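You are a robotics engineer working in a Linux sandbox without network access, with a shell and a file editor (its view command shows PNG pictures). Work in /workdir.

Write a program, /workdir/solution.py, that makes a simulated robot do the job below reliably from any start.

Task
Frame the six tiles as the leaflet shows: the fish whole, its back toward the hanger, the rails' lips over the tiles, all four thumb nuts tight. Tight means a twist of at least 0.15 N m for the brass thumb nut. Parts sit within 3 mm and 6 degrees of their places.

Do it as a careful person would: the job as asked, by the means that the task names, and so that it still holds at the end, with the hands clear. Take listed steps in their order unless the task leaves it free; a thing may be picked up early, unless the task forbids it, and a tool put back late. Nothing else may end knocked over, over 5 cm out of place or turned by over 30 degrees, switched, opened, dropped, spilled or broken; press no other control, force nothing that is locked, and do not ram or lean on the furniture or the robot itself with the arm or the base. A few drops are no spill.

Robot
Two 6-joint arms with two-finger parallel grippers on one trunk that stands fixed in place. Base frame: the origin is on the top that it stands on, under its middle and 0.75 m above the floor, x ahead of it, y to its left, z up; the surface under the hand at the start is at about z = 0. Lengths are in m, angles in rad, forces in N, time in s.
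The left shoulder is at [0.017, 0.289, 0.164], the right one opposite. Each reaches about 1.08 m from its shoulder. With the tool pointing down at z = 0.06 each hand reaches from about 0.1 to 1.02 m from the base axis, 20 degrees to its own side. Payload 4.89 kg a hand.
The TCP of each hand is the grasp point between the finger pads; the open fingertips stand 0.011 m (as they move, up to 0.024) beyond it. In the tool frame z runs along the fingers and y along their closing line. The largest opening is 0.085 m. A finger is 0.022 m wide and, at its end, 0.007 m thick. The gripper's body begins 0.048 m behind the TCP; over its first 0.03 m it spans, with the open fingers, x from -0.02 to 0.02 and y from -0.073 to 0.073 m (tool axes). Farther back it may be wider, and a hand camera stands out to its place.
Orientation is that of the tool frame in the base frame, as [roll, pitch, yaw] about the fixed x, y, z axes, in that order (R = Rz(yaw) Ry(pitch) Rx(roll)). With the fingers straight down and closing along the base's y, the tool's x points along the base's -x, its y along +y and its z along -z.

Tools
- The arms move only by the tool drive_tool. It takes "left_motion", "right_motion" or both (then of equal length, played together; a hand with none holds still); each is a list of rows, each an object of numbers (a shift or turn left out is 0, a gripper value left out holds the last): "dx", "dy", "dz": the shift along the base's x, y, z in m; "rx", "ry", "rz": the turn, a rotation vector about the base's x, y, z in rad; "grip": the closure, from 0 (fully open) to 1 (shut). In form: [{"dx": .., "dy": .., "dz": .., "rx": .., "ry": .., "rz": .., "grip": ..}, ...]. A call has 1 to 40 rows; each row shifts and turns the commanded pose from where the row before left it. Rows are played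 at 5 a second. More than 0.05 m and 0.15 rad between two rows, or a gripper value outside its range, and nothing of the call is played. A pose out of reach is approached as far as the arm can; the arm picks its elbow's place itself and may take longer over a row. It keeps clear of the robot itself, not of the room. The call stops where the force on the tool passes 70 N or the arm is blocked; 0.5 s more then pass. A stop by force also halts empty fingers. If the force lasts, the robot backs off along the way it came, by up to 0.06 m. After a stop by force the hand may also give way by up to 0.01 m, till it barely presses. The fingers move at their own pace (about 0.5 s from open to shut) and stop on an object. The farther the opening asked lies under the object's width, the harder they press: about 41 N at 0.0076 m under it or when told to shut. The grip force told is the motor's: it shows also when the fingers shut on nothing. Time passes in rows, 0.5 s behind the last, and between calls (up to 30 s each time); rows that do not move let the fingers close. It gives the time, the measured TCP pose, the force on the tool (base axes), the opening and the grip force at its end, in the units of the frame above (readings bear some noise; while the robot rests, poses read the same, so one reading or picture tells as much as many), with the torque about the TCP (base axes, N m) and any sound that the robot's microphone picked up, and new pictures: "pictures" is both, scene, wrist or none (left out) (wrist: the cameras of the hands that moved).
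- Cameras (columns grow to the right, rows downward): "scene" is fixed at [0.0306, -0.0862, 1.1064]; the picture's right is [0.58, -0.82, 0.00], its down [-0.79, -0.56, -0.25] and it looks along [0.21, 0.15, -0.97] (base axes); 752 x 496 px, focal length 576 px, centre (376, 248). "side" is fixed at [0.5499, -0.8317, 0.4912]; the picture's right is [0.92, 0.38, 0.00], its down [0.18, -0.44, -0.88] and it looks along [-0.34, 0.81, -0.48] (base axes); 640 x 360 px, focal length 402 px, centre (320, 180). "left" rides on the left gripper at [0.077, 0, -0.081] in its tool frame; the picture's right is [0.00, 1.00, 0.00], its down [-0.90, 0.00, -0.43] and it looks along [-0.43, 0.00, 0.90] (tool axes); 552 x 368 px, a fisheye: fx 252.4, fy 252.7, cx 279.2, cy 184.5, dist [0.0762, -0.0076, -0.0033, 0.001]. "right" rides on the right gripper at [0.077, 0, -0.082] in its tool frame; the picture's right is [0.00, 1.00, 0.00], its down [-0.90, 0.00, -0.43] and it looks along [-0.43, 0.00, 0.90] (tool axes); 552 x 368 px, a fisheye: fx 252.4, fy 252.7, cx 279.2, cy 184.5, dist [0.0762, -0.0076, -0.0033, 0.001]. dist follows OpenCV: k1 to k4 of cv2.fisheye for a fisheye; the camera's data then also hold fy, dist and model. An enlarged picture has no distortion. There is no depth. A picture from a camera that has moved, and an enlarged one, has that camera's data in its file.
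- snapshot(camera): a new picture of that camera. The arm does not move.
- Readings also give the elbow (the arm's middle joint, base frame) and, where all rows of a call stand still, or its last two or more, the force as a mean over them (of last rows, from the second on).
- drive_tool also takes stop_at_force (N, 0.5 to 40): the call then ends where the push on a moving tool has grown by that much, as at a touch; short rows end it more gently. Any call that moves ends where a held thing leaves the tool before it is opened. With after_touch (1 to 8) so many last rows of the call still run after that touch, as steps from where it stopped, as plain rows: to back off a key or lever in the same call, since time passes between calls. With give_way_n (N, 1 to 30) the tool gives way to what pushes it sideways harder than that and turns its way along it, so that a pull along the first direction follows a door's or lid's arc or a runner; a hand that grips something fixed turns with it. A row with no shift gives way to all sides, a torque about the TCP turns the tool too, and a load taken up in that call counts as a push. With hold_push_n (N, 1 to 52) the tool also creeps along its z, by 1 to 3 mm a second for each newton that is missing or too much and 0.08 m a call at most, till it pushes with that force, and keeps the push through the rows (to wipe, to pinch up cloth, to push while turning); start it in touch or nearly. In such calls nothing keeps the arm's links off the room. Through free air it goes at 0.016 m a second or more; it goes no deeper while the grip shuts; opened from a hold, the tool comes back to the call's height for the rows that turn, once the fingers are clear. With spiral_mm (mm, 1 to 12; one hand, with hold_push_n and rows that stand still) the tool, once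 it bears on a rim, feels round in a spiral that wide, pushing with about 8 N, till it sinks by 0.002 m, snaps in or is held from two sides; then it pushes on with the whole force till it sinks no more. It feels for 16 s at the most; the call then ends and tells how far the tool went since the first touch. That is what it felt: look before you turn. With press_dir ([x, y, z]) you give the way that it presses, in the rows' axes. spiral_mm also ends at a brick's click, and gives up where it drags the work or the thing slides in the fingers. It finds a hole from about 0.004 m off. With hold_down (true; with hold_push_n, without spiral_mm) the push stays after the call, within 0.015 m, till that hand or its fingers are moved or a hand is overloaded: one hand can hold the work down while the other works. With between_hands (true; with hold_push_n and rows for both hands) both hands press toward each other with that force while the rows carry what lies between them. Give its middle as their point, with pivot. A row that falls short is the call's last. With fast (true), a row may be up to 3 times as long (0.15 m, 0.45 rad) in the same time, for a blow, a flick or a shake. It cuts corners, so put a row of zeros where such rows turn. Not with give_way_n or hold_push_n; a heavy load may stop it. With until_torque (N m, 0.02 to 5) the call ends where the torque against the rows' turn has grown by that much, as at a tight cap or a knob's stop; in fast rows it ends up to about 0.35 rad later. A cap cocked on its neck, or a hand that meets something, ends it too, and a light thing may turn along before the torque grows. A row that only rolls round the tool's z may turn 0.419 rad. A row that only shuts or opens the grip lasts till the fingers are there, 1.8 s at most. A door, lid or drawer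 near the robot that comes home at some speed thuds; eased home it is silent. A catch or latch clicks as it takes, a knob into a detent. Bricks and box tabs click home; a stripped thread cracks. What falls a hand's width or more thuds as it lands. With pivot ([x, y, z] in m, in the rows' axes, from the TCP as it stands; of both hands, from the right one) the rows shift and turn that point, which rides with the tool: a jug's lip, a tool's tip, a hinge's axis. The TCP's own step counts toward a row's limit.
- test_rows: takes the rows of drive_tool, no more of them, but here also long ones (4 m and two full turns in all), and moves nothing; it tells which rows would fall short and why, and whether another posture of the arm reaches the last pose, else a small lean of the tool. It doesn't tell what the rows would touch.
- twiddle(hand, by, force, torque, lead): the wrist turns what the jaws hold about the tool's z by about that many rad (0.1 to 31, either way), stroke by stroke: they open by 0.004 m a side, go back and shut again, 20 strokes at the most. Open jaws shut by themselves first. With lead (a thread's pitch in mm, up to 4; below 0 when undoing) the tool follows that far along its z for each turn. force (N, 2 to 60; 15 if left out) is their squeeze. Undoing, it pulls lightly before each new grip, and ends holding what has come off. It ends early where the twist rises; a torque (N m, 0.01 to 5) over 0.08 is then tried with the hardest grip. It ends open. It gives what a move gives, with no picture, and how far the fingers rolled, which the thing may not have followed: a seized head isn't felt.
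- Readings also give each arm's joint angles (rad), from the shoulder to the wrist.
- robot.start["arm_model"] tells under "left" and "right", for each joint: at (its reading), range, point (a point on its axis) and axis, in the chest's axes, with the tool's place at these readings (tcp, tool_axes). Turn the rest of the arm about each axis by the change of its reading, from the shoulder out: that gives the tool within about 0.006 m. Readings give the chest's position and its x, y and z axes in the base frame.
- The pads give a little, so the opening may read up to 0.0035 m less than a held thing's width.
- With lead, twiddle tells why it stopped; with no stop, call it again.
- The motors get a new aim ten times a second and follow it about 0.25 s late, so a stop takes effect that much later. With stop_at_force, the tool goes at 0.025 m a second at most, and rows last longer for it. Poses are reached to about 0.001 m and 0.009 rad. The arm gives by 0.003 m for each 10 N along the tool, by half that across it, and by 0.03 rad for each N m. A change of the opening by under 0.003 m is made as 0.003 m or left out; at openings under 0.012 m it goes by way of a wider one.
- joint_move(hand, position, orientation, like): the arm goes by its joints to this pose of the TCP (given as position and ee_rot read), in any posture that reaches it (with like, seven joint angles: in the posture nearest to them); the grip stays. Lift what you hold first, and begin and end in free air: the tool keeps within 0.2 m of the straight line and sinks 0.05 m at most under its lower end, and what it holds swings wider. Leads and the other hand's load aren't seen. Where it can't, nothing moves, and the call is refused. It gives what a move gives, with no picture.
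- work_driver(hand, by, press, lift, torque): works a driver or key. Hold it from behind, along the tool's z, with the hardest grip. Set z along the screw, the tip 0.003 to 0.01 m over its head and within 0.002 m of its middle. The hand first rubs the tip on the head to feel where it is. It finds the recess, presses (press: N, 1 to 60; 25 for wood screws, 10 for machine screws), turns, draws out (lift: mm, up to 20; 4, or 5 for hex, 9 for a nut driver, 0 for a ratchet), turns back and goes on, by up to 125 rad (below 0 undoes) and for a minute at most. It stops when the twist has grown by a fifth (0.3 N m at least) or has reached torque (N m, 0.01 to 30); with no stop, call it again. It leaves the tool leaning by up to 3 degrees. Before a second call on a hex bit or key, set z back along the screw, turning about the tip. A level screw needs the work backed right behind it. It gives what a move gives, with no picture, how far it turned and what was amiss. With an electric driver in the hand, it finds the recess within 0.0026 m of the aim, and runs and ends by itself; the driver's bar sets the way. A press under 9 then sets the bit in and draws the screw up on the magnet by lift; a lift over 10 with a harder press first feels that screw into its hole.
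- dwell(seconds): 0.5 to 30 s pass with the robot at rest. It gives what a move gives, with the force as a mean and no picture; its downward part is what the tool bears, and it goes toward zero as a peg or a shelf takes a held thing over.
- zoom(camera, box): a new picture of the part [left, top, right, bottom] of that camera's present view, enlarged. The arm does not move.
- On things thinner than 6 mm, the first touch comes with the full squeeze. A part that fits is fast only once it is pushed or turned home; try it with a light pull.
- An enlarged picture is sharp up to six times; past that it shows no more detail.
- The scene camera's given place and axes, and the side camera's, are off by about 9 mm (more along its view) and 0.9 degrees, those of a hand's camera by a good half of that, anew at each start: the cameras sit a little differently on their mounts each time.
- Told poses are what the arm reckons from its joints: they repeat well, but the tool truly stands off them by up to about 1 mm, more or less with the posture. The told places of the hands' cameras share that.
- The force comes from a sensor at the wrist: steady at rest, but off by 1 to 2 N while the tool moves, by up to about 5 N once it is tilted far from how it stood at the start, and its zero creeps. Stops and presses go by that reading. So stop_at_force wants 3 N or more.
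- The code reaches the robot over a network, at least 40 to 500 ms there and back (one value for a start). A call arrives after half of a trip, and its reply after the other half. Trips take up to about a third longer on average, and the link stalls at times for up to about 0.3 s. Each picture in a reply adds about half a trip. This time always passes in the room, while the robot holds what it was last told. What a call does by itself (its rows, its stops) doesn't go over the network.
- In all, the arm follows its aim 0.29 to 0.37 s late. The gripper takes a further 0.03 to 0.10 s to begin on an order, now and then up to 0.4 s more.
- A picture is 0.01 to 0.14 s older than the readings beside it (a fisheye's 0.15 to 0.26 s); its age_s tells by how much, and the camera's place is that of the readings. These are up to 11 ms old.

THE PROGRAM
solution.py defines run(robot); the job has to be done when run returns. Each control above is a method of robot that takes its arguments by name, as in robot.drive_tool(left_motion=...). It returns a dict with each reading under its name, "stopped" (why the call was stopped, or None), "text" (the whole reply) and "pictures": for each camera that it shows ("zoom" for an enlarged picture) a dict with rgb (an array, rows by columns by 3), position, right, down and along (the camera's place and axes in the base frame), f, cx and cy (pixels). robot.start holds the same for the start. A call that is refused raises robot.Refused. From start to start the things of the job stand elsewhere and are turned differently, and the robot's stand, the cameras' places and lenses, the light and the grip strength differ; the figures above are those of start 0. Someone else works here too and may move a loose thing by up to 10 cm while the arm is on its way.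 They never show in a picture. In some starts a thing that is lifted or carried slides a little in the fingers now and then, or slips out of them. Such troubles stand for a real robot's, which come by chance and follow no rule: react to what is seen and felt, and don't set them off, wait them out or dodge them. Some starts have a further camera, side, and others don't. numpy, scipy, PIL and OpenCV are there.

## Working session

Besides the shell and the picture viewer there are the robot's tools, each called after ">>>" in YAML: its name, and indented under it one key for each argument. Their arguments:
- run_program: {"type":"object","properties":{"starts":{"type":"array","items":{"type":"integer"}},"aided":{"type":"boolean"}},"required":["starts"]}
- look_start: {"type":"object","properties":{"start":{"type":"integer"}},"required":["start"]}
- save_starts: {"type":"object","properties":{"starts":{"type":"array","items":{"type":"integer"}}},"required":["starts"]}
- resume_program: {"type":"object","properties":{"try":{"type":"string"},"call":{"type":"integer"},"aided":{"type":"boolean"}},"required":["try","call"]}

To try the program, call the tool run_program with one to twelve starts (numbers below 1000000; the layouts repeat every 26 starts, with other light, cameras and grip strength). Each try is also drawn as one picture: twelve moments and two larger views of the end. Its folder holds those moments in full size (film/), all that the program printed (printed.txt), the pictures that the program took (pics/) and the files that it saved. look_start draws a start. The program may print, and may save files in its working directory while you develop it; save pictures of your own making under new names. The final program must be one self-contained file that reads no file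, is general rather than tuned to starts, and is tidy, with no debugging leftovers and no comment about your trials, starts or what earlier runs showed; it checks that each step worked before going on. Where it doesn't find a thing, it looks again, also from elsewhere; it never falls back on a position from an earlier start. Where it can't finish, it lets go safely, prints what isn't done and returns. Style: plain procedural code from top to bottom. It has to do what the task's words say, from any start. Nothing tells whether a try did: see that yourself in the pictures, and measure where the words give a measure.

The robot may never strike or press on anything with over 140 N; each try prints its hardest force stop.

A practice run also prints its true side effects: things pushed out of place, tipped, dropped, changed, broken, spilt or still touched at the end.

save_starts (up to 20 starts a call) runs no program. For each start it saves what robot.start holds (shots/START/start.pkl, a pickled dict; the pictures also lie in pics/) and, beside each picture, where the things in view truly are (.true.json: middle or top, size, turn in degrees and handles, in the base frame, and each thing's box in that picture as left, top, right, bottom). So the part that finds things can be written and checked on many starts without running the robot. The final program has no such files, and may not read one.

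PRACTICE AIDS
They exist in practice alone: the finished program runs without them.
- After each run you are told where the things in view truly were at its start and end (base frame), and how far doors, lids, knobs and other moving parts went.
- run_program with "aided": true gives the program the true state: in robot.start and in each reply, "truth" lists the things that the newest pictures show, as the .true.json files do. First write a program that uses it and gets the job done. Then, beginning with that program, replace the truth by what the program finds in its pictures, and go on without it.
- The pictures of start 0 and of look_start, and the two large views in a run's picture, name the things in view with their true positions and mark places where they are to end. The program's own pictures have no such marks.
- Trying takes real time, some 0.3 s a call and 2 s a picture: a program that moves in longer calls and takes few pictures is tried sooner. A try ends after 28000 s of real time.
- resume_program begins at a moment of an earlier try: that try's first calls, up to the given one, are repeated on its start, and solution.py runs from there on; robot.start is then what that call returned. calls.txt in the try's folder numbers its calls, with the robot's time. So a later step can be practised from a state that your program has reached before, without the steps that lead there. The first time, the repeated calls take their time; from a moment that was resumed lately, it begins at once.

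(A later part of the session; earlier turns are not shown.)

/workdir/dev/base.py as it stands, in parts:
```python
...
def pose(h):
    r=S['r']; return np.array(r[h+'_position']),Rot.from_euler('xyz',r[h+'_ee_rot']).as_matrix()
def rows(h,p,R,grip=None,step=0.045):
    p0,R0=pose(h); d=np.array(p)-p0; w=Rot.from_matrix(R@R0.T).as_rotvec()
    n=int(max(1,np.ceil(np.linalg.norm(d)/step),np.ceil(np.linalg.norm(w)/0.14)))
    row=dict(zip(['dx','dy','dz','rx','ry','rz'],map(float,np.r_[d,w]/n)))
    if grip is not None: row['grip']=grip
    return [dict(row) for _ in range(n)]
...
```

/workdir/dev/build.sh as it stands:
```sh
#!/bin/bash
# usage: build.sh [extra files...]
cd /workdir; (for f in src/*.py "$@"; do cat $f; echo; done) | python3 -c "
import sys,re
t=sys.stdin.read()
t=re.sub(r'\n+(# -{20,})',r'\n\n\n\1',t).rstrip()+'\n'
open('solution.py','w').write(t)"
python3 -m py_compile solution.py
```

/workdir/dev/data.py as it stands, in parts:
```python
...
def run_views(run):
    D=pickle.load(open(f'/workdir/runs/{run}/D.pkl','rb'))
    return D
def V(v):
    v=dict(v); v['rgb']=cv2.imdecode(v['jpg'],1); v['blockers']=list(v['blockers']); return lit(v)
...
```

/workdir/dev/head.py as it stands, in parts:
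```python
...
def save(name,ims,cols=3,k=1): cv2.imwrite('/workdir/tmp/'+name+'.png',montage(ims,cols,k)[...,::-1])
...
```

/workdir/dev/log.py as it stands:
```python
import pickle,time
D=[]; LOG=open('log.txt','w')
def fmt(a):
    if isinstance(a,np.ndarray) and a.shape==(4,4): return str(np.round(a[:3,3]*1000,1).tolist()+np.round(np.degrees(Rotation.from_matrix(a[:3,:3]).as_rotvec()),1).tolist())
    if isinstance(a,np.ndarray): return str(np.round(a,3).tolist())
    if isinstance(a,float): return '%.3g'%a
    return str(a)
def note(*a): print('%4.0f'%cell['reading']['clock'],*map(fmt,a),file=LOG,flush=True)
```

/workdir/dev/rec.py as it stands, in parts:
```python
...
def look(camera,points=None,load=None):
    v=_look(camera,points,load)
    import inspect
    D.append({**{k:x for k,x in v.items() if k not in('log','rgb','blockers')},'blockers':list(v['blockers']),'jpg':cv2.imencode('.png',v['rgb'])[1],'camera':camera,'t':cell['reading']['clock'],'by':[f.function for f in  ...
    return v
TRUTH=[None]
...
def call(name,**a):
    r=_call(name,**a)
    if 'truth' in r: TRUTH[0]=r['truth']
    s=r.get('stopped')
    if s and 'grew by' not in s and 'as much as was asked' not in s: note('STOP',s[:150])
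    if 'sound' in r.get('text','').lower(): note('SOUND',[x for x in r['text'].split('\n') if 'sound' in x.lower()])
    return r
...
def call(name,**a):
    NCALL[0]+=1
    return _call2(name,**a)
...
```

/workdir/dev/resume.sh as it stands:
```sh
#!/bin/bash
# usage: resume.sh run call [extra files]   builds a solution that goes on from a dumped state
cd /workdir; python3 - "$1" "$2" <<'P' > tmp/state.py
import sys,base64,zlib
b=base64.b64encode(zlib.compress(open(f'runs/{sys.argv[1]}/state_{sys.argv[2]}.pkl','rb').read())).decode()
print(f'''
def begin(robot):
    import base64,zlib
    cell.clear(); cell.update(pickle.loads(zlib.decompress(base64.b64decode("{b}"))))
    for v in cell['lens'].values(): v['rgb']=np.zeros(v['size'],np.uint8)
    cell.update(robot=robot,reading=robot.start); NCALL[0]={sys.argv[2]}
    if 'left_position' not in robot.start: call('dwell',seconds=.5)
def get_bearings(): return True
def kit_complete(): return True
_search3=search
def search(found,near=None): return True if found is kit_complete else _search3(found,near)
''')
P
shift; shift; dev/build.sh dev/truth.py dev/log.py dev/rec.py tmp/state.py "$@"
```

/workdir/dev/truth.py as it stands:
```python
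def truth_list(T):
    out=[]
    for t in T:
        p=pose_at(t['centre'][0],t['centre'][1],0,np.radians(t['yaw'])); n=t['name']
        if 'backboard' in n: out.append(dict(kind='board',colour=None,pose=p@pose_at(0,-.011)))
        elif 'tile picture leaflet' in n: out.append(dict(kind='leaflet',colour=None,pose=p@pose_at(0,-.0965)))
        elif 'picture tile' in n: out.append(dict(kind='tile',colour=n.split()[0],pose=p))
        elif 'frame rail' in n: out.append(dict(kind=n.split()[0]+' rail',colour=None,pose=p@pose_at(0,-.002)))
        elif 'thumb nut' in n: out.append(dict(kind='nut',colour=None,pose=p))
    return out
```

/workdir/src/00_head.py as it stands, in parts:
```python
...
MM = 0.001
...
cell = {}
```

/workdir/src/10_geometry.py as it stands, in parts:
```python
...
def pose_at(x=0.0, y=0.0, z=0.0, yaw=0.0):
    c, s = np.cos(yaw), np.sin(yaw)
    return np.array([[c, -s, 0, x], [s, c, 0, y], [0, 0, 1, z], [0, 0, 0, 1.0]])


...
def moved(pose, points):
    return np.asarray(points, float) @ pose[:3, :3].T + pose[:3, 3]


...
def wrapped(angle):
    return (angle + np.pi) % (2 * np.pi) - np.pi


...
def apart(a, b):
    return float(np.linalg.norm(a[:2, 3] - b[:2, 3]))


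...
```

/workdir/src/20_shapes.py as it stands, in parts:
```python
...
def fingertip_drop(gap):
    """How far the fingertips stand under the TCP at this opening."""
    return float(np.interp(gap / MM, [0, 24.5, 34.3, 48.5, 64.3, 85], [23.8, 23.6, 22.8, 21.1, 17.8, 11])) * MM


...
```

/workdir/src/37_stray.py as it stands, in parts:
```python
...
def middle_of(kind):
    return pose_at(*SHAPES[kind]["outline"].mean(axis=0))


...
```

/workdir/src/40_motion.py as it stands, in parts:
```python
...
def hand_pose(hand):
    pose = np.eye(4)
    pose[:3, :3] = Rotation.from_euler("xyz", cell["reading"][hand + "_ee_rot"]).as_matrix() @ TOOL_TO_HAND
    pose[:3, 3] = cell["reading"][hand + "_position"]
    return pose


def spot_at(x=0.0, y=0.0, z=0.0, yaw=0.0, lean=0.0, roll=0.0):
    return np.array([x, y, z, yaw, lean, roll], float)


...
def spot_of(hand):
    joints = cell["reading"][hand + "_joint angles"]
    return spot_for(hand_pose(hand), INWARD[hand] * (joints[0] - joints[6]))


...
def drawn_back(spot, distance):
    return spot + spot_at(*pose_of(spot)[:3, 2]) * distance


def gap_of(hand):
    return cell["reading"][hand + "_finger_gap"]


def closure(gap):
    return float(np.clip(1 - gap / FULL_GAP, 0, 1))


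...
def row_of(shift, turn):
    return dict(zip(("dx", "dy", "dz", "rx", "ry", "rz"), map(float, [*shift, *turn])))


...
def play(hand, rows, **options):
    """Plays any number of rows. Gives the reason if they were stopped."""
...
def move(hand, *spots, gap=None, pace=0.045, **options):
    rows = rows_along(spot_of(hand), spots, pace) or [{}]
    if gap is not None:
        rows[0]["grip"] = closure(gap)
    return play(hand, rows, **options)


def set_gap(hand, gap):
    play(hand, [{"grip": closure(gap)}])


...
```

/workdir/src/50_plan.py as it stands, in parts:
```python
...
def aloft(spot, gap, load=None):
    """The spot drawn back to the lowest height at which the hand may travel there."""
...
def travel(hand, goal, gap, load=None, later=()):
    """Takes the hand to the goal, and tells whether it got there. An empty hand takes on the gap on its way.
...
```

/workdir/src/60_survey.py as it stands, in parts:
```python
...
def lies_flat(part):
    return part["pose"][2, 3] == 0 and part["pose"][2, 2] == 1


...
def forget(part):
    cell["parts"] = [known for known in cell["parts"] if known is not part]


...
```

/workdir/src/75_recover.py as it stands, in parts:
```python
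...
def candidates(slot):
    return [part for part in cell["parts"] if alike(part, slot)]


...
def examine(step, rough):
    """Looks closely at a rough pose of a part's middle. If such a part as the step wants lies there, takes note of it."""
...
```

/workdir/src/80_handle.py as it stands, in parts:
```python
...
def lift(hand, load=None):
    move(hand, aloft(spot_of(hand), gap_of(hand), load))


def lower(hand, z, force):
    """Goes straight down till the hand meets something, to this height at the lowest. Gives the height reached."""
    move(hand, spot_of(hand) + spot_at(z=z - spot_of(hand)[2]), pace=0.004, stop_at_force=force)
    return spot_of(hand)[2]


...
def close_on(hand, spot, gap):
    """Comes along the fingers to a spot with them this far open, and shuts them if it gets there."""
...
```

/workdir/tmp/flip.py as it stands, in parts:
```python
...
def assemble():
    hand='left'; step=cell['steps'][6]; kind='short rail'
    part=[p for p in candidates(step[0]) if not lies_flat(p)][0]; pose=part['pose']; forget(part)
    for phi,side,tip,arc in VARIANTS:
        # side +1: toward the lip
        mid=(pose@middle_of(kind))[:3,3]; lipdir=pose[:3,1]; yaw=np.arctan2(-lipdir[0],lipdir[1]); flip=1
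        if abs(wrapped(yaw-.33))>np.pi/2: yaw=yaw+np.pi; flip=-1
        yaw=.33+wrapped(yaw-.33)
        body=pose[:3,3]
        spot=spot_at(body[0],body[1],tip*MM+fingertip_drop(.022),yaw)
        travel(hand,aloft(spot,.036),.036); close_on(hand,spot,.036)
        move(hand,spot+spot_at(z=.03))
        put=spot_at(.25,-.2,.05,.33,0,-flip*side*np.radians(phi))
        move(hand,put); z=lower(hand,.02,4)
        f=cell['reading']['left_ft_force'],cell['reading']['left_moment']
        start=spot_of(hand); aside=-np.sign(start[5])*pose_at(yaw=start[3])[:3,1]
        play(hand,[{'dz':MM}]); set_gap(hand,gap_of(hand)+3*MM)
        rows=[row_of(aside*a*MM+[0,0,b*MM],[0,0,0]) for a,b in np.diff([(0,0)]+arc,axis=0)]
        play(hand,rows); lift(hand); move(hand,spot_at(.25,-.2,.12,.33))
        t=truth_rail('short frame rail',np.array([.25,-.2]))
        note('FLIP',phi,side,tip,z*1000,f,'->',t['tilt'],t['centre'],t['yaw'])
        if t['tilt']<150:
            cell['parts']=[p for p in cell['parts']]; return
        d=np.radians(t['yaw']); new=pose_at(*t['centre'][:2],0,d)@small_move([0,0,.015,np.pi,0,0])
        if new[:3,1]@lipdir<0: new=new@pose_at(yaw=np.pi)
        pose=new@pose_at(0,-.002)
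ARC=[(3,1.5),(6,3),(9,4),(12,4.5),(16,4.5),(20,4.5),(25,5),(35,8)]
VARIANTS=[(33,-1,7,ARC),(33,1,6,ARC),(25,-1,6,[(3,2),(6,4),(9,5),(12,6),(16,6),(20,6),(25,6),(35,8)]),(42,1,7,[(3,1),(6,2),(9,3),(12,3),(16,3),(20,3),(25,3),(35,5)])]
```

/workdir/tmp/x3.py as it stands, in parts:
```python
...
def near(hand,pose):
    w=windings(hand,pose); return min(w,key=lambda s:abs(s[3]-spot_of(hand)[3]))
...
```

```bash
cd /workdir; python3 - <<'P'
t=open('tmp/flip.py').read()
t=t.replace("""        play(hand,[{'dz':MM}]); set_gap(hand,gap_of(hand)+3*MM)
""","""        def snap(tag):
            v=look(hand,moved(hand_pose(hand),[(x,y,z) for x in (-.08,.02) for y in (-.03,.03) for z in (-.04,0)])); note(tag,spot_of(hand)*1000,gap_of(hand),cell['reading']['left_ft_force'])
        snap('touch'); play(hand,[{'dz':MM}]); set_gap(hand,gap_of(hand)+3*MM); snap('open')
""").replace("play(hand,rows); lift(hand)","play(hand,rows[:1]); snap('1'); play(hand,rows[1:2]); snap('2'); play(hand,rows[2:3]); snap('3'); play(hand,rows[3:4]); snap('4'); play(hand,rows[4:]); lift(hand)")
t=t[:t.index('VARIANTS=')]+"VARIANTS=[(33,-1,6,ARC),(33,1,6,ARC)]\n"
open('tmp/flip.py','w').write(t)
P
dev/resume.sh 027_start21 398 tmp/flip.py
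```

```text
(no output)
```

>>> resume_program:
  try: "027_start21"
  call: 398
  aided: true

```text
start 21: the program ran to its end; ended at 773 s after 62 calls; force stops 0; side effects: none; picture: runs/030_start21/film.png
truly, at the start (base frame, m): picture backboard middle [0.343, 0.028, 0.019], turned -173.0 degrees; blue picture tile middle [0.093, 0.152, 0.005], turned -95.0 degrees; pink picture tile middle [0.206, 0.258, 0.005], turned 160.0 degrees; yellow picture tile middle [0.295, 0.314, 0.005], turned -152.0 degrees; green picture tile middle [0.545, 0.23, 0.005], turned 169.0 degrees; purple picture tile middle [0.294, 0.395, 0.005], turned 128.0 degrees; orange picture tile middle [0.358, 0.218, 0.005], turned -13.0 degrees; short frame rail middle [0.231, -0.173, 0.008], turned -159.0 degrees; long frame rail middle [0.484, 0.027, 0.008], turned -89.0 degrees; short frame rail middle [0.059, -0.198, 0.008], turned 10.0 degrees; long frame rail middle [0.399, -0.183, 0.008], turned 76.0 degrees; brass thumb nut middle [0.286, -0.316, 0.007], turned -108.0 degrees; brass thumb nut middle [0.352, -0.344, 0.007], turned -131.0 degrees; brass thumb nut middle [0.281, -0.439, 0.007], turned 6.0 degrees; brass thumb nut middle [0.425, -0.348, 0.007], turned -107.0 degrees; tile picture leaflet middle [0.619, -0.03, 0.133], turned -90.0 degrees
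truly, at the end (base frame, m): picture backboard middle [0.343, 0.028, 0.019], turned -173.0 degrees; blue picture tile middle [0.395, 0.02, 0.019], turned -173.0 degrees; pink picture tile middle [0.346, 0.014, 0.019], turned -173.0 degrees; yellow picture tile middle [0.294, 0.008, 0.019], turned -174.0 degrees; green picture tile middle [0.389, 0.07, 0.019], turned -173.0 degrees; purple picture tile middle [0.339, 0.064, 0.019], turned -173.0 degrees; orange picture tile middle [0.289, 0.058, 0.019], turned -173.0 degrees; short frame rail middle [0.254, -0.212, 0.008], turned -161.0 degrees; long frame rail middle [0.484, 0.027, 0.008], turned -89.0 degrees; short frame rail middle [0.059, -0.198, 0.008], turned 10.0 degrees; long frame rail middle [0.399, -0.183, 0.008], turned 76.0 degrees; brass thumb nut middle [0.286, -0.316, 0.007], turned -108.0 degrees; brass thumb nut middle [0.352, -0.344, 0.007], turned -131.0 degrees; brass thumb nut middle [0.281, -0.439, 0.007], turned 6.0 degrees; brass thumb nut middle [0.425, -0.348, 0.007], turned -107.0 degrees; small turntable leaflet middle [0.429, 0.86, 0.133], turned -90.0 degrees
Not done: short rail at the tail, short rail at the head, long rail at the back, long rail at the belly, thumb nut 1, thumb nut 2, thumb nut 3, thumb nut 4
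```

```bash
cd /workdir; cut -c1-200 runs/030_start21/log.txt; python3 - <<'P'
exec(open('/workdir/dev/data.py').read())
D=run_views('030_start21'); save('a',[cv2.resize(V(v)['rgb'],(330,int(330*V(v)['rgb'].shape[0]/V(v)['rgb'].shape[1]))) for v in D if v['by'][0]=='snap'],6)
P
```

```text
 701 close on left [-0.347, -0.137, 0.78, 3.012, 2.0, 1.593] 0.0221 41.8
 707 touch [250.6, -200.5, 31.5, 331.593, -0.0, 572.593] 0.0221 [-0.9, 0.7, 1.6]
 712 open [250.6, -200.6, 32.3, 331.593, -2.0, 572.593] 0.0248 [-1.0, 0.7, 1.0]
 715 1 [250.8, -203.3, 34.2, 331.593, -2.0, 572.593] 0.0248 [-1.2, 0.7, 0.7]
 718 2 [252.3, -205.7, 35.6, 331.593, -2.0, 572.593] 0.0248 [-1.2, 0.6, 0.7]
 720 3 [253.7, -208.6, 36.4, 331.593, -2.0, 572.593] 0.0248 [-1.2, 0.7, 0.5]
 723 4 [254.0, -211.6, 36.7, 331.593, -2.0, 572.593] 0.0248 [-0.9, 0.6, 0.5]
 728 FLIP 33 -1 6 31.4 ([-1.0, 0.8, 2.0], [-0.17, -0.1, -0.15]) -> 180 [0.246, -0.185, 0.008] -161
 735 close on left [0.049, -0.509, -0.62, -0.02, 2.0, 1.593] 0.0221 41.9
 742 touch [249.5, -200.5, 32.5, 329.593, 2.0, -572.593] 0.0221 [-0.2, 1.0, -0.4]
 746 open [249.4, -200.6, 33.5, 329.593, 3.0, -572.593] 0.0248 [-0.5, 0.9, -0.7]
 749 1 [248.1, -197.6, 34.4, 329.593, 2.0, -572.593] 0.0248 [-0.2, 0.7, -1.1]
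 752 2 [247.8, -194.5, 36.6, 329.593, 3.0, -572.593] 0.0248 [-0.1, 0.7, -0.8]
 754 3 [246.7, -191.9, 37.2, 329.593, 3.0, -572.593] 0.0248 [-0.1, 0.5, -1.0]
 757 4 [245.4, -189.0, 38.3, 329.593, 2.0, -572.593] 0.0248 [-0.4, 0.9, -1.3]
 762 FLIP 33 1 6 32.5 ([0.0, 0.7, -0.1], [-0.15, -0.12, 0.1]) -> 180 [0.254, -0.212, 0.008] -161
```

View /workdir/tmp/a.png

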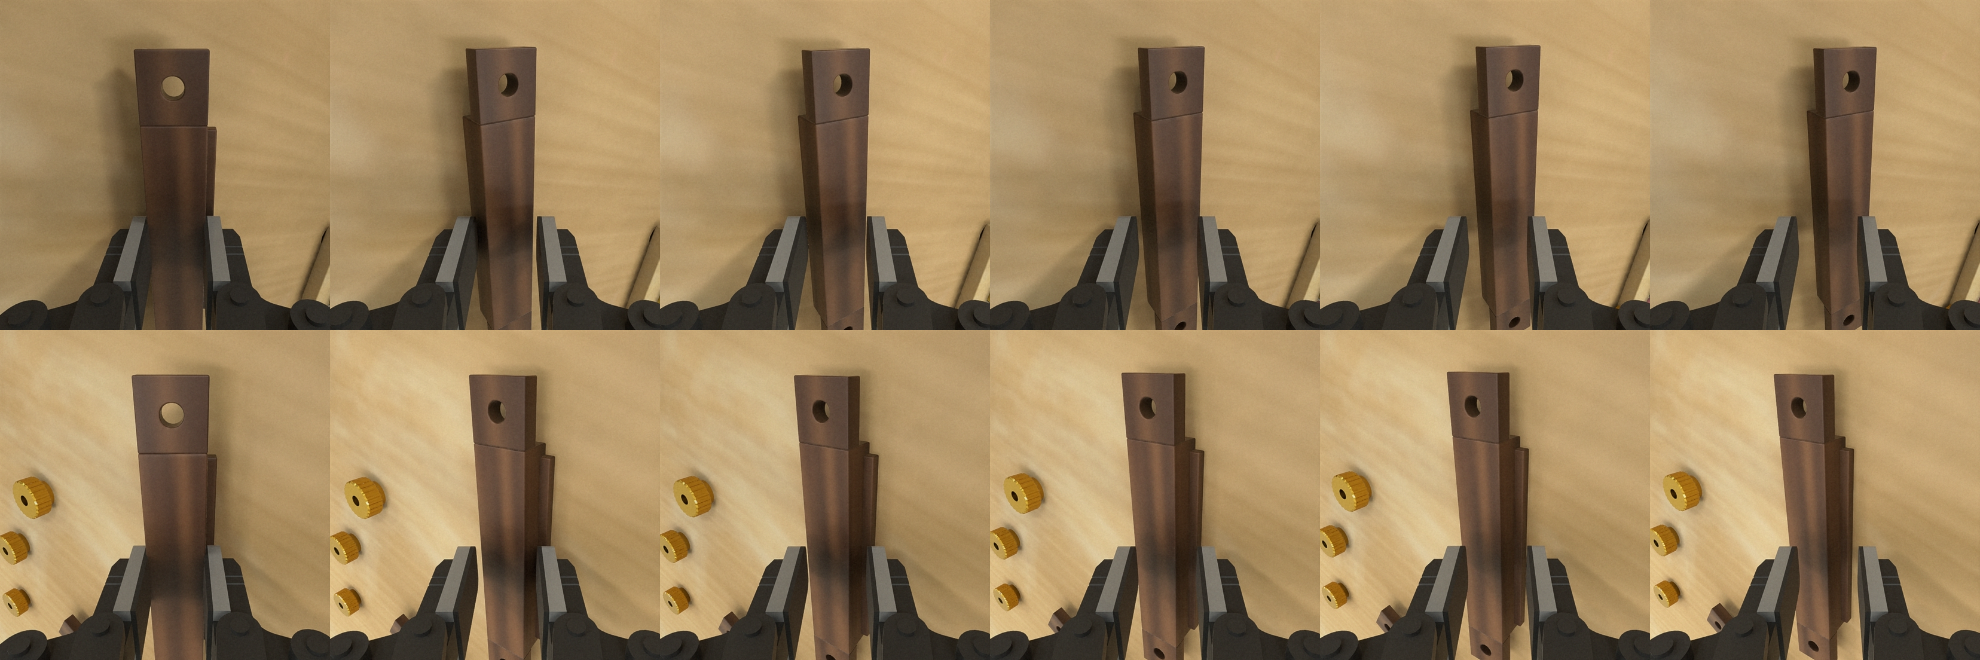

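```bash
cd /workdir; cat > tmp/flip.py <<'P'
def truth_rail(name,near):
    r=call('snapshot',camera='left'); T=[t for t in TRUTH[0] if t['name']==name]
    return min(T,key=lambda t:np.linalg.norm(t['centre'][:2]-near[:2])) if T else None
def assemble():
    hand='left'; step=cell['steps'][6]; kind='short rail'
    part=[p for p in candidates(step[0]) if not lies_flat(p)][0]; pose=part['pose']; forget(part)
    for phi,side,v in VARIANTS:
        mid=(pose@middle_of(kind))[:3,3]; ax=pose[:3,0]; yaw=np.arctan2(ax[1],ax[0])
        if abs(wrapped(yaw-.33))>np.pi/2: yaw=yaw+np.pi
        yaw=.33+wrapped(yaw-.33); tilt=np.degrees(np.arccos(pose[2,2]))
        body=moved(pose,[0,0,.0075])
        R=pose_at(yaw=yaw); k=2 if abs(pose[2,1])>.7 else 1; c=pose[:3,k]*np.sign(pose[:3,k]@R[:3,1]); roll=np.arcsin(c[2])
        w=.015 if k==2 else .022
        spot=drawn_back(spot_at(*body,yaw,0,roll),fingertip_drop(w)-.001)
        travel(hand,aloft(spot,w+.014),w+.014); close_on(hand,spot,w+.014)
        move(hand,spot+spot_at(z=.03))
        put=spot_at(.25,-.19+side*-.02,.055,.33,0,-side*np.radians(phi))
        move(hand,put); z=lower(hand,.02,4)
        start=spot_of(hand); aside=-np.sign(start[5])*pose_at(yaw=start[3])[:3,1]
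        play(hand,[{'dz':3*MM}])
        rows=[row_of(aside*v*MM,[0,0,0]) for _ in range(4)]; rows[1]['grip']=closure(gap_of(hand)+4*MM)
        s=play(hand,rows); lift(hand); move(hand,spot_at(.25,-.19,.12,.33))
        t=truth_rail('short frame rail',np.array([.25,-.2]))
        note('FLIP',tilt,phi,side,v,z*1000,s,'->',t['tilt'],t['centre'],t['yaw'],'went',(t['centre']-start[:3])@aside*1000)
        cell['parts']=[p for p in cell['parts'] if apart(p['pose'],pose_at(*t['centre']))>.03]
        n=len(cell['parts']); examine(step,pose_at(*t['centre'],np.radians(t['yaw']))); pose=cell['parts'].pop()['pose']
VARIANTS=[(50,1,20),(50,1,20),(50,-1,20),(50,-1,20),(50,1,30),(50,-1,30),(50,-1,12),(50,1,12)]
P
dev/resume.sh 027_start21 398 tmp/flip.py
```

```text
(no output)
```

>>> resume_program:
  try: "027_start21"
  call: 398
  aided: true

```text
start 21: the program ran to its end; ended at 1052 s after 177 calls; force stops 0; side effects: none; picture: runs/031_start21/film.png
truly, at the start (base frame, m): picture backboard middle [0.343, 0.028, 0.019], turned -173.0 degrees; blue picture tile middle [0.093, 0.152, 0.005], turned -95.0 degrees; pink picture tile middle [0.206, 0.258, 0.005], turned 160.0 degrees; yellow picture tile middle [0.295, 0.314, 0.005], turned -152.0 degrees; green picture tile middle [0.545, 0.23, 0.005], turned 169.0 degrees; purple picture tile middle [0.294, 0.395, 0.005], turned 128.0 degrees; orange picture tile middle [0.358, 0.218, 0.005], turned -13.0 degrees; short frame rail middle [0.231, -0.173, 0.008], turned -159.0 degrees; long frame rail middle [0.484, 0.027, 0.008], turned -89.0 degrees; short frame rail middle [0.059, -0.198, 0.008], turned 10.0 degrees; long frame rail middle [0.399, -0.183, 0.008], turned 76.0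 degrees; brass thumb nut middle [0.286, -0.316, 0.007], turned -108.0 degrees; brass thumb nut middle [0.352, -0.344, 0.007], turned -131.0 degrees; brass thumb nut middle [0.281, -0.439, 0.007], turned 6.0 degrees; brass thumb nut middle [0.425, -0.348, 0.007], turned -107.0 degrees; tile picture leaflet middle [0.619, -0.03, 0.133], turned -90.0 degrees
truly, at the end (base frame, m): picture backboard middle [0.343, 0.028, 0.019], turned -173.0 degrees; blue picture tile middle [0.395, 0.02, 0.019], turned -173.0 degrees; pink picture tile middle [0.346, 0.014, 0.019], turned -173.0 degrees; yellow picture tile middle [0.294, 0.008, 0.019], turned -174.0 degrees; green picture tile middle [0.389, 0.07, 0.019], turned -173.0 degrees; purple picture tile middle [0.339, 0.064, 0.019], turned -173.0 degrees; orange picture tile middle [0.289, 0.058, 0.019], turned -173.0 degrees; short frame rail middle [0.254, -0.222, 0.008], turned -161.0 degrees; long frame rail middle [0.484, 0.027, 0.008], turned -89.0 degrees; short frame rail middle [0.059, -0.198, 0.008], turned 10.0 degrees; long frame rail middle [0.399, -0.183, 0.008], turned 76.0 degrees; brass thumb nut middle [0.286, -0.316, 0.007], turned -108.0 degrees; brass thumb nut middle [0.352, -0.344, 0.007], turned -131.0 degrees; brass thumb nut middle [0.281, -0.439, 0.007], turned 6.0 degrees; brass thumb nut middle [0.425, -0.348, 0.007], turned -107.0 degrees; small turntable leaflet middle [0.429, 0.86, 0.133], turned -90.0 degrees
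Not done: short rail at the tail, short rail at the head, long rail at the back, long rail at the belly, thumb nut 1, thumb nut 2, thumb nut 3, thumb nut 4
```

```bash
cd /workdir; grep -v examine runs/031_start21/log.txt | cut -c1-200
```

```text
 700 close on left [-0.563, -0.103, -0.343, 10.014, 2.0, 1.13] 0.0221 41.1
 712 FLIP 180 50 1 20 31.2 None -> 180 [0.253, -0.215, 0.008] -162 went -5.04
 744 close on left [-0.216, -0.398, 0.003, 4.001, 0.0, 4.214] 0.0221 41.6
 756 FLIP 180 50 1 20 31.2 None -> 180 [0.251, -0.208, 0.008] -161 went 2.37
 787 close on left [0.429, -0.742, -0.385, -1.703, 2.0, 3.73] 0.0221 42
 799 FLIP 180 50 -1 20 28.5 None -> 180 [0.249, -0.165, 0.008] -162 went -5.85
 830 close on left [-0.196, -0.396, -0.617, 8.046, 2.0, -2.829] 0.0221 42
 842 FLIP 179 50 -1 20 28.7 None -> 180 [0.251, -0.172, 0.008] -161 went 2.12
 873 close on left [-0.051, -0.023, -0.552, 0.013, 0.0, 2.396] 0.0221 41.9
 885 FLIP 180 50 1 30 30.7 None -> 180 [0.25, -0.206, 0.008] -160 went 3.72
 918 close on left [-0.091, 0.416, -0.917, -4.438, 2.0, 4.387] 0.0221 41.8
 930 FLIP 180 50 -1 30 28.5 None -> 180 [0.25, -0.168, 0.008] -154 went -1.42
 963 close on left [0.238, 0.117, -0.999, -1.471, 3.0, -0.065] 0.0221 42
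 976 FLIP 180 50 -1 12 28.6 None -> 180 [0.247, -0.162, 0.008] -160 went -8.76
1007 close on left [0.02, 0.642, 0.157, 0.728, -2.0, -2.563] 0.0221 42.1
1019 FLIP 179 50 1 12 31 None -> 180 [0.254, -0.222, 0.008] -161 went -11.4
```

```bash
cd /workdir; ls; wc -l src/*.py dev/*; cat dev/build.sh
```

```text
__pycache__
dev
pics
runs
shots
solution.py
src
start0
tmp
   114 src/00_head.py
    44 src/10_geometry.py
    70 src/20_shapes.py
   214 src/30_fit.py
   211 src/35_find.py
   130 src/37_stray.py
   155 src/40_motion.py
   253 src/50_plan.py
   113 src/55_calibrate.py
    95 src/60_survey.py
   195 src/70_choose.py
   103 src/75_recover.py
   400 src/80_handle.py
   115 src/90_job.py
    35 dev/base.py
     3 dev/brief.sh
     8 dev/build.sh
    44 dev/collect.py
    32 dev/data.py
    39 dev/dims.py
    27 dev/drops.py
     8 dev/edit.py
    36 dev/feas.py
    26 dev/head.py
    16 dev/inject.py
     8 dev/log.py
    36 dev/rec.py
    19 dev/resume.sh
    10 dev/tile.py
    10 dev/truth.py
  2569 total
#!/bin/bash
# usage: build.sh [extra files...]
cd /workdir; (for f in src/*.py "$@"; do cat $f; echo; done) | python3 -c "
import sys,re
t=sys.stdin.read()
t=re.sub(r'\n+(# -{20,})',r'\n\n\n\1',t).rstrip()+'\n'
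open('solution.py','w').write(t)"
python3 -m py_compile solution.py
```

```bash
cd /workdir; cat src/00_head.py src/10_geometry.py src/20_shapes.py
```

```text
"""Frames six picture tiles on their backboard: tiles, short rails, long rails, then the thumb nuts."""

from functools import cache
from itertools import islice, product

import cv2
import numpy as np
from numpy.linalg import inv
from scipy import fft
from scipy.ndimage import gaussian_filter1d
from scipy.optimize import least_squares
from scipy.spatial.distance import cdist
from scipy.spatial.transform import Rotation

MM = 0.001
HANDS = ("left", "right")
STUDS = [(x * 87.1 * MM, y * 61.6 * MM) for x, y in ((1, 1), (-1, -1), (1, -1), (-1, 1))]
BOARD_TOP = 14 * MM
FRAME_TOP = 29 * MM
PIXEL_CENTRE = 0.5
FISHEYE_RIM = 1.1
EDGE_NOISE = 0.5
REACHES = (1.5, 1.0, 0.6, 0.4)
WIDE_REACHES = (4.0, 2.5) + REACHES
SCENE_ERROR = 0.03
DRAWN_BACK = 0.38
FULL_GAP = 85.2 * MM
AIM_STEP = np.repeat([MM, np.radians(0.5)], 3)
SPOT_SCALE = np.repeat([1, 0.2], 3)
TOOL_TO_HAND = np.diag([-1.0, 1.0, -1.0])

ARM_BASE = {"left": np.array([0.06, 0.42]), "right": np.array([0.06, -0.42])}
INWARD = {"left": -1, "right": 1}
HAND_LENGTH = 0.242
WRIST_ASIDE = 0.134
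WRIST_RANGE = 2.9
ARMS_APART = 0.025
AMPLE = 0.025
POLE = np.array([(0, 0, z, 0.053) for z in (0.0, 0.02, 0.04)] + [(0, 0, 0.075, 0.037)]
                + [(x, y, 0.0975, 0.015) for x in np.arange(-0.056, 0.065, 0.015) for y in (-0.015, 0, 0.015)]
                + [(0.015 - 0.24 * z, 0, z, 0.025) for z in np.arange(0.11, 0.8, 0.025)])
LEAFLET = (0.42, 0.145, 0.265)
WALL_BEHIND_LEAFLET = 0.19
OUTSKIRTS = [np.sort(np.array([(x, side * y, -1), (2, side * 2, z)]), axis=0)
             for x, y, z in ((0.5, 0.42, 0.08), (-0.2, 0.59, 0.1), (0.2, 0.6, 0.28)) for side in (-1, 1)]
TRAVEL_HEIGHTS = (0.085, 0.105, 0.125, 0.15)
CARRYING_PACE = 0.03
PARKING_HEIGHT = 0.33
TILE_PITCH = 51 * MM
TILE_PLACES = {"pink": (0, 1), "blue": (-1, 1), "yellow": (1, 1), "purple": (0, -1), "green": (-1, -1), "orange": (1, -1)}

# For each kind: the grip's offset across the part, the width gripped, the fingertips' height and the hand's turns.
GRIPS = {"tile": (0, 48 * MM, 4.5 * MM, 4), "short rail": (2.1 * MM, 25.8 * MM, 10 * MM, 2),
         "long rail": (2.1 * MM, 25.8 * MM, 10 * MM, 2), "nut": (0, 24 * MM, 5 * MM, 18)}
HOVER = {"tile": 13 * MM, "short rail": 30 * MM, "long rail": 26 * MM, "nut": 28 * MM}
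DITHERS = np.array([(0, 0), (1, 0), (-1, 0), (0, 1), (0, -1)]) * MM
RUBBING = [(r * np.cos(turn), r * np.sin(turn)) for r in (1.3 * MM, 2 * MM) for turn in np.arange(12) * np.pi / 6] + [(0, 0)]
SHUT_FINGERS = np.array([11, 9.8]) * MM
THREAD_PITCH = 1 * MM
LONGEST_RUN = 50
TIGHT = 0.17
AMPLY_TIGHT = 0.23
TIGHTENING_STEP = np.radians(4)
BOARD_SPREADS = [2 * MM, 2 * MM, MM, 0.003, 0.003, 0.02]
HANDIEST_PLACE = (0.3, 0)
TOW = 42 * MM
STAND_OFF = 9 * MM
OFF_THE_RIBS = 1.5 * MM
RIB_PLAY = 0.8 * MM
GRIP_PLAY = 10 * MM
LEANS = np.radians([0, 15, -15, 30, -30, 50, -45])
RAIL_SLIDES = np.array([0, -22, 22, -40, 40]) * MM
LAYING_TILTS = np.radians(list(product(range(-45, 56, 5), range(-70, 71, 5))))
STEEPEST_GRIP = 0.6
STROKES = np.radians([140, 100, 70, 45])

# The leaflet's picture, in mm from its middle with the tiles pushed together, and its colours.
FISH_BACK = [(-62.7, 0), (-60, 5), (-56, 9.2), (-50, 13.5), (-43, 17), (-34, 20.2), (-24, 22.8), (-11, 23), (-2, 21.2),
             (15.2, 15.5), (32, 6.5), (41, 0)]
FISH_FINS = [[(-11.5, 23), (15.3, 39.2), (15.3, 10)], [(-7.3, -23), (10.7, -38.3), (12, -10)],
             [(35.5, 0), (64.5, 29.2), (57.3, 0), (64.5, -29.2)]]
FISH_SPOTS = [(-17.1, 11.8), (-3.2, 6.5), (10.8, 7.5), (27.5, 2.6), (-18.5, -5.7), (-6.1, -12.9), (7.6, -5.7), (20, -4.5)]
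FISH_EYE = (-46, 6.3)
FISH_LINES = [[(-35.2, 18), (-31, 10), (-28.7, 3), (-28.7, -3), (-31, -10), (-35.2, -18)], [(-60, -4), (-51, -7.7)]]
WEEDS = [[(x + 2.2 * np.cos((y + 26.5) / 2.5), y) for y in range(-46, -23)] for x in (-63.1, -54, 36.7)]
BUBBLES = [((-53.8, 37.6), 3.7), ((-61.7, 25.3), 2.5)]
PAINTS = {"blue": (62, 108, 165), "pink": (212, 130, 152), "yellow": (205, 175, 52), "green": (78, 135, 66),
          "purple": (128, 90, 165), "orange": (212, 115, 46), "white": (220, 216, 198), "line": (55, 54, 50),
          "spot": (165, 110, 82)}
BENCH = np.array([(-0.07, -0.58), (0.62, 0.58)])
GRAIN = 2 * MM
STEEPEST_SLANT = np.radians(52)

# For each kind: how well its outline has to match, and how like it the thing has to look.
CERTAINTY = {"tile": (0.55, 0.6), "long rail": (0.62, 0.35), "short rail": (0.62, 0.35), "nut": (0.7, 0.65)}
TINTS = {"tile": (0, 0, 0), "long rail": (-1, -2, 0), "short rail": (-1, -2, 0), "nut": (0, 4, -4)}
KIT = {"tile": 6, "long rail": 2, "short rail": 2, "nut": 4}

# Where the left hand stands to look over its half of the bench, as x, y and yaw; the right hand mirrors it.
LOOKOUTS = [(0.37, 0.11, 0), (0.38, 0.36, 0), (0.3, 0.38, np.pi), (0.13, 0.2, np.pi / 2), (0.19, 0.08, np.pi),
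            (0.24, 0.24, 0), (0.45, 0.33, np.pi / 2), (0.22, 0.46, np.pi), (0.1, 0.14, -np.pi / 2)]
LOOKOUT_HEIGHT = 0.22
STRAY_REACH = 0.13
SHOVE = 25 * MM

# For each kind: the shift, height, tilt and turn within which a part that has fallen counts as lying in a slot.
SLOT_REACH = {"tile": (11 * MM, 3.5 * MM, 0.08, 0.25), "short rail": (3 * MM, 2.5 * MM, 0.06, 0.05),
              "long rail": (3 * MM, 2.5 * MM, 0.06, 0.05), "nut": (2 * MM, 7.5 * MM, 0.12, np.inf)}
MOST_ATTEMPTS = 16
MOST_SEARCHES = 2
OUTLOOKS = np.float32([(np.sqrt(1 - z * z) * np.cos(2.4 * n), np.sqrt(1 - z * z) * np.sin(2.4 * n), z)
                       for n, z in enumerate(np.linspace(-0.99, 0.99, 100))])

cell = {}

# ---------------------------------------------------------------- poses

def pose_at(x=0.0, y=0.0, z=0.0, yaw=0.0):
    c, s = np.cos(yaw), np.sin(yaw)
    return np.array([[c, -s, 0, x], [s, c, 0, y], [0, 0, 1, z], [0, 0, 0, 1.0]])


def small_move(step):
    """The pose for a shift (three numbers) and a rotation vector (three more)."""
    pose = np.eye(4)
    pose[:3, :3] = cv2.Rodrigues(np.array(step[3:6], float))[0]
    pose[:3, 3] = step[:3]
    return pose


def moved(pose, points):
    return np.asarray(points, float) @ pose[:3, :3].T + pose[:3, 3]


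def yaw_of(pose):
    return float(np.arctan2(pose[1, 0], pose[0, 0]))


def wrapped(angle):
    return (angle + np.pi) % (2 * np.pi) - np.pi


def levelled(pose, z):
    return pose_at(pose[0, 3], pose[1, 3], z, yaw_of(pose))


def apart(a, b):
    return float(np.linalg.norm(a[:2, 3] - b[:2, 3]))


def differ(a, b, shift, turn):
    return apart(a, b) > shift or abs(yaw_of(inv(a) @ b)) > turn


def from_box(points, box):
    """How far points lie outside a box, given by its low and high corner; below 0 inside it."""
    beyond = np.maximum(box[0] - points, points - box[1])
    return np.linalg.norm(np.maximum(beyond, 0), axis=-1) + np.minimum(beyond.max(axis=-1), 0)

# ---------------------------------------------------------------- shapes
# A shape has its origin under its middle. Lines, ribs and rings are its edges, boxes and posts hide what lies
# behind them, and its bulk is what the fingers keep off.

def shape_of(outline, boxes=(), posts=(), rings=(), lines=(), ribs=(), bulk=None):
    """A shape from measures in mm. The edges of its boxes count among its lines, but for the seams between them."""
    lines = [np.array(line, float) for line in lines]
    for low, high in boxes:
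        corners = [np.where(pick, high, low) for pick in np.ndindex(2, 2, 2)]
        edges = [np.array([corners[i], corners[i | bit]]) for i in range(8) for bit in (1, 2, 4) if not i & bit]
        lines += [edge for edge in edges if sum(from_box(edge.mean(axis=0), box) < 0.01 for box in boxes) == 1]
    return {"outline": np.array(outline) * MM, "boxes": [np.array(box) * MM for box in boxes],
            "posts": [np.array(post) * MM for post in posts], "lines": [line * MM for line in lines],
            "rings": [(*np.array(ring[:4]) * MM, ring[4]) for ring in rings],
            "ribs": [np.array(rib) * MM for rib in ribs], "bulk": np.array(bulk or [outline]) * MM}


def rail_shape(hole, lip, lap_bottom, lap_top):
    """A rail along x, its lip toward +y, with a half lap and a hole at either end."""
    end, body = hole + 10.8, hole - 11.4
    return shape_of([(-end, -11, 0), (end, 15, 15)],
                    boxes=[[(-body, -10.8, 0), (body, 10.8, 15)], [(-lip, 10.8, 11), (lip, 15, 15)],
                           [(body, -10.8, lap_bottom), (end, 10.8, lap_top)],
                           [(-end, -10.8, lap_bottom), (-body, 10.8, lap_top)]],
                    rings=[(side * hole, 0, z, 3.6, 24) for side in (-1, 1) for z in (lap_bottom, lap_top)])


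def board_shape():
    corners = [(97.8, 72.4, 14), (-97.8, 72.4, 14), (-97.8, -72.4, 14), (97.8, -72.4, 14)]
    studs = [(x / MM, y / MM) for x, y in STUDS]
    return shape_of([(-98, -72.5, 0), (98, 72.5, 37)],
                    lines=[(corners[i - 1], corners[i]) for i in range(4)],
                    ribs=[[(-70, 0, 16.2), (70, 0, 16.2)]] + [[(x, -45, 16.2), (x, 45, 16.2)] for x in (-25.5, 25.5)],
                    posts=[(x, y, 2.85, 14, 35.5) for x, y in studs],
                    rings=[(x, y, 37.1, 1.9, 10) for x, y in studs],
                    bulk=[[(-98, -72.5, 0), (98, 72.5, 14)], [(-15, 72.5, 0), (15, 94.5, 10)]]
                    + [[(x - 3, y - 3, 0), (x + 3, y + 3, 37)] for x, y in studs])


def fingertip_drop(gap):
    """How far the fingertips stand under the TCP at this opening."""
    return float(np.interp(gap / MM, [0, 24.5, 34.3, 48.5, 64.3, 85], [23.8, 23.6, 22.8, 21.1, 17.8, 11])) * MM


def gripper_shape(gap):
    """What of a gripper may hide things, in the hand's frame: z up, y along the closing line, the camera at -x."""
    half, tip = gap / MM / 2, -fingertip_drop(gap) / MM
    finger = [[(-11.7, half - 0.7, tip - 0.7), (11.7, half + 8.5, tip + 38)],
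              [(-10, half, tip + 12), (10, half + 17, tip + 38)],
              [(-20, 7, tip + 36), (20, half + 45, 60)]]
    other = [[(low[0], -high[1], low[2]), (high[0], -low[1], high[2])] for low, high in finger]
    return shape_of([(-20, -73, tip), (20, 73, 140)], boxes=finger + other + [[(-30, -45, 46), (30, 45, 140)]])


def outline_corners(shape, pose, margin=0.0):
    low, high = shape["outline"] + [[-margin, -margin, 0], [margin, margin, 0]]
    return moved(pose, [np.where(pick, high, low) for pick in np.ndindex(2, 2, 2)])


SHAPES = {
    "board": board_shape(),
    "stud": shape_of([(-3, -3, 0), (3, 3, 8.1)], posts=[(0, 0, 2.85, 0.5, 6.5)], rings=[(0, 0, 8.1, 1.9, 20)]),
    "tile": shape_of([(-24, -24, 0), (24, 24, 10)], boxes=[[(-23.9, -23.9, 0), (23.9, 23.9, 10)]]),
    "short rail": rail_shape(61.6, 45.8, 0, 7.5),
    "long rail": rail_shape(87.1, 75.1, 7.5, 15),
    "nut": shape_of([(-12, -12, 0), (12, 12, 14)], posts=[(0, 0, 11.9, 5.5, 13.5), (0, 0, 7.6, 0.5, 5.5)],
                    rings=[(0, 0, 14, 3.28, 28), (0, 0, 14, 11.3, 44), (0, 0, 5, 11.7, 44), (0, 0, 0, 7.6, 36),
                           (0, 0, 0, 3.28, 28)]),
}
```

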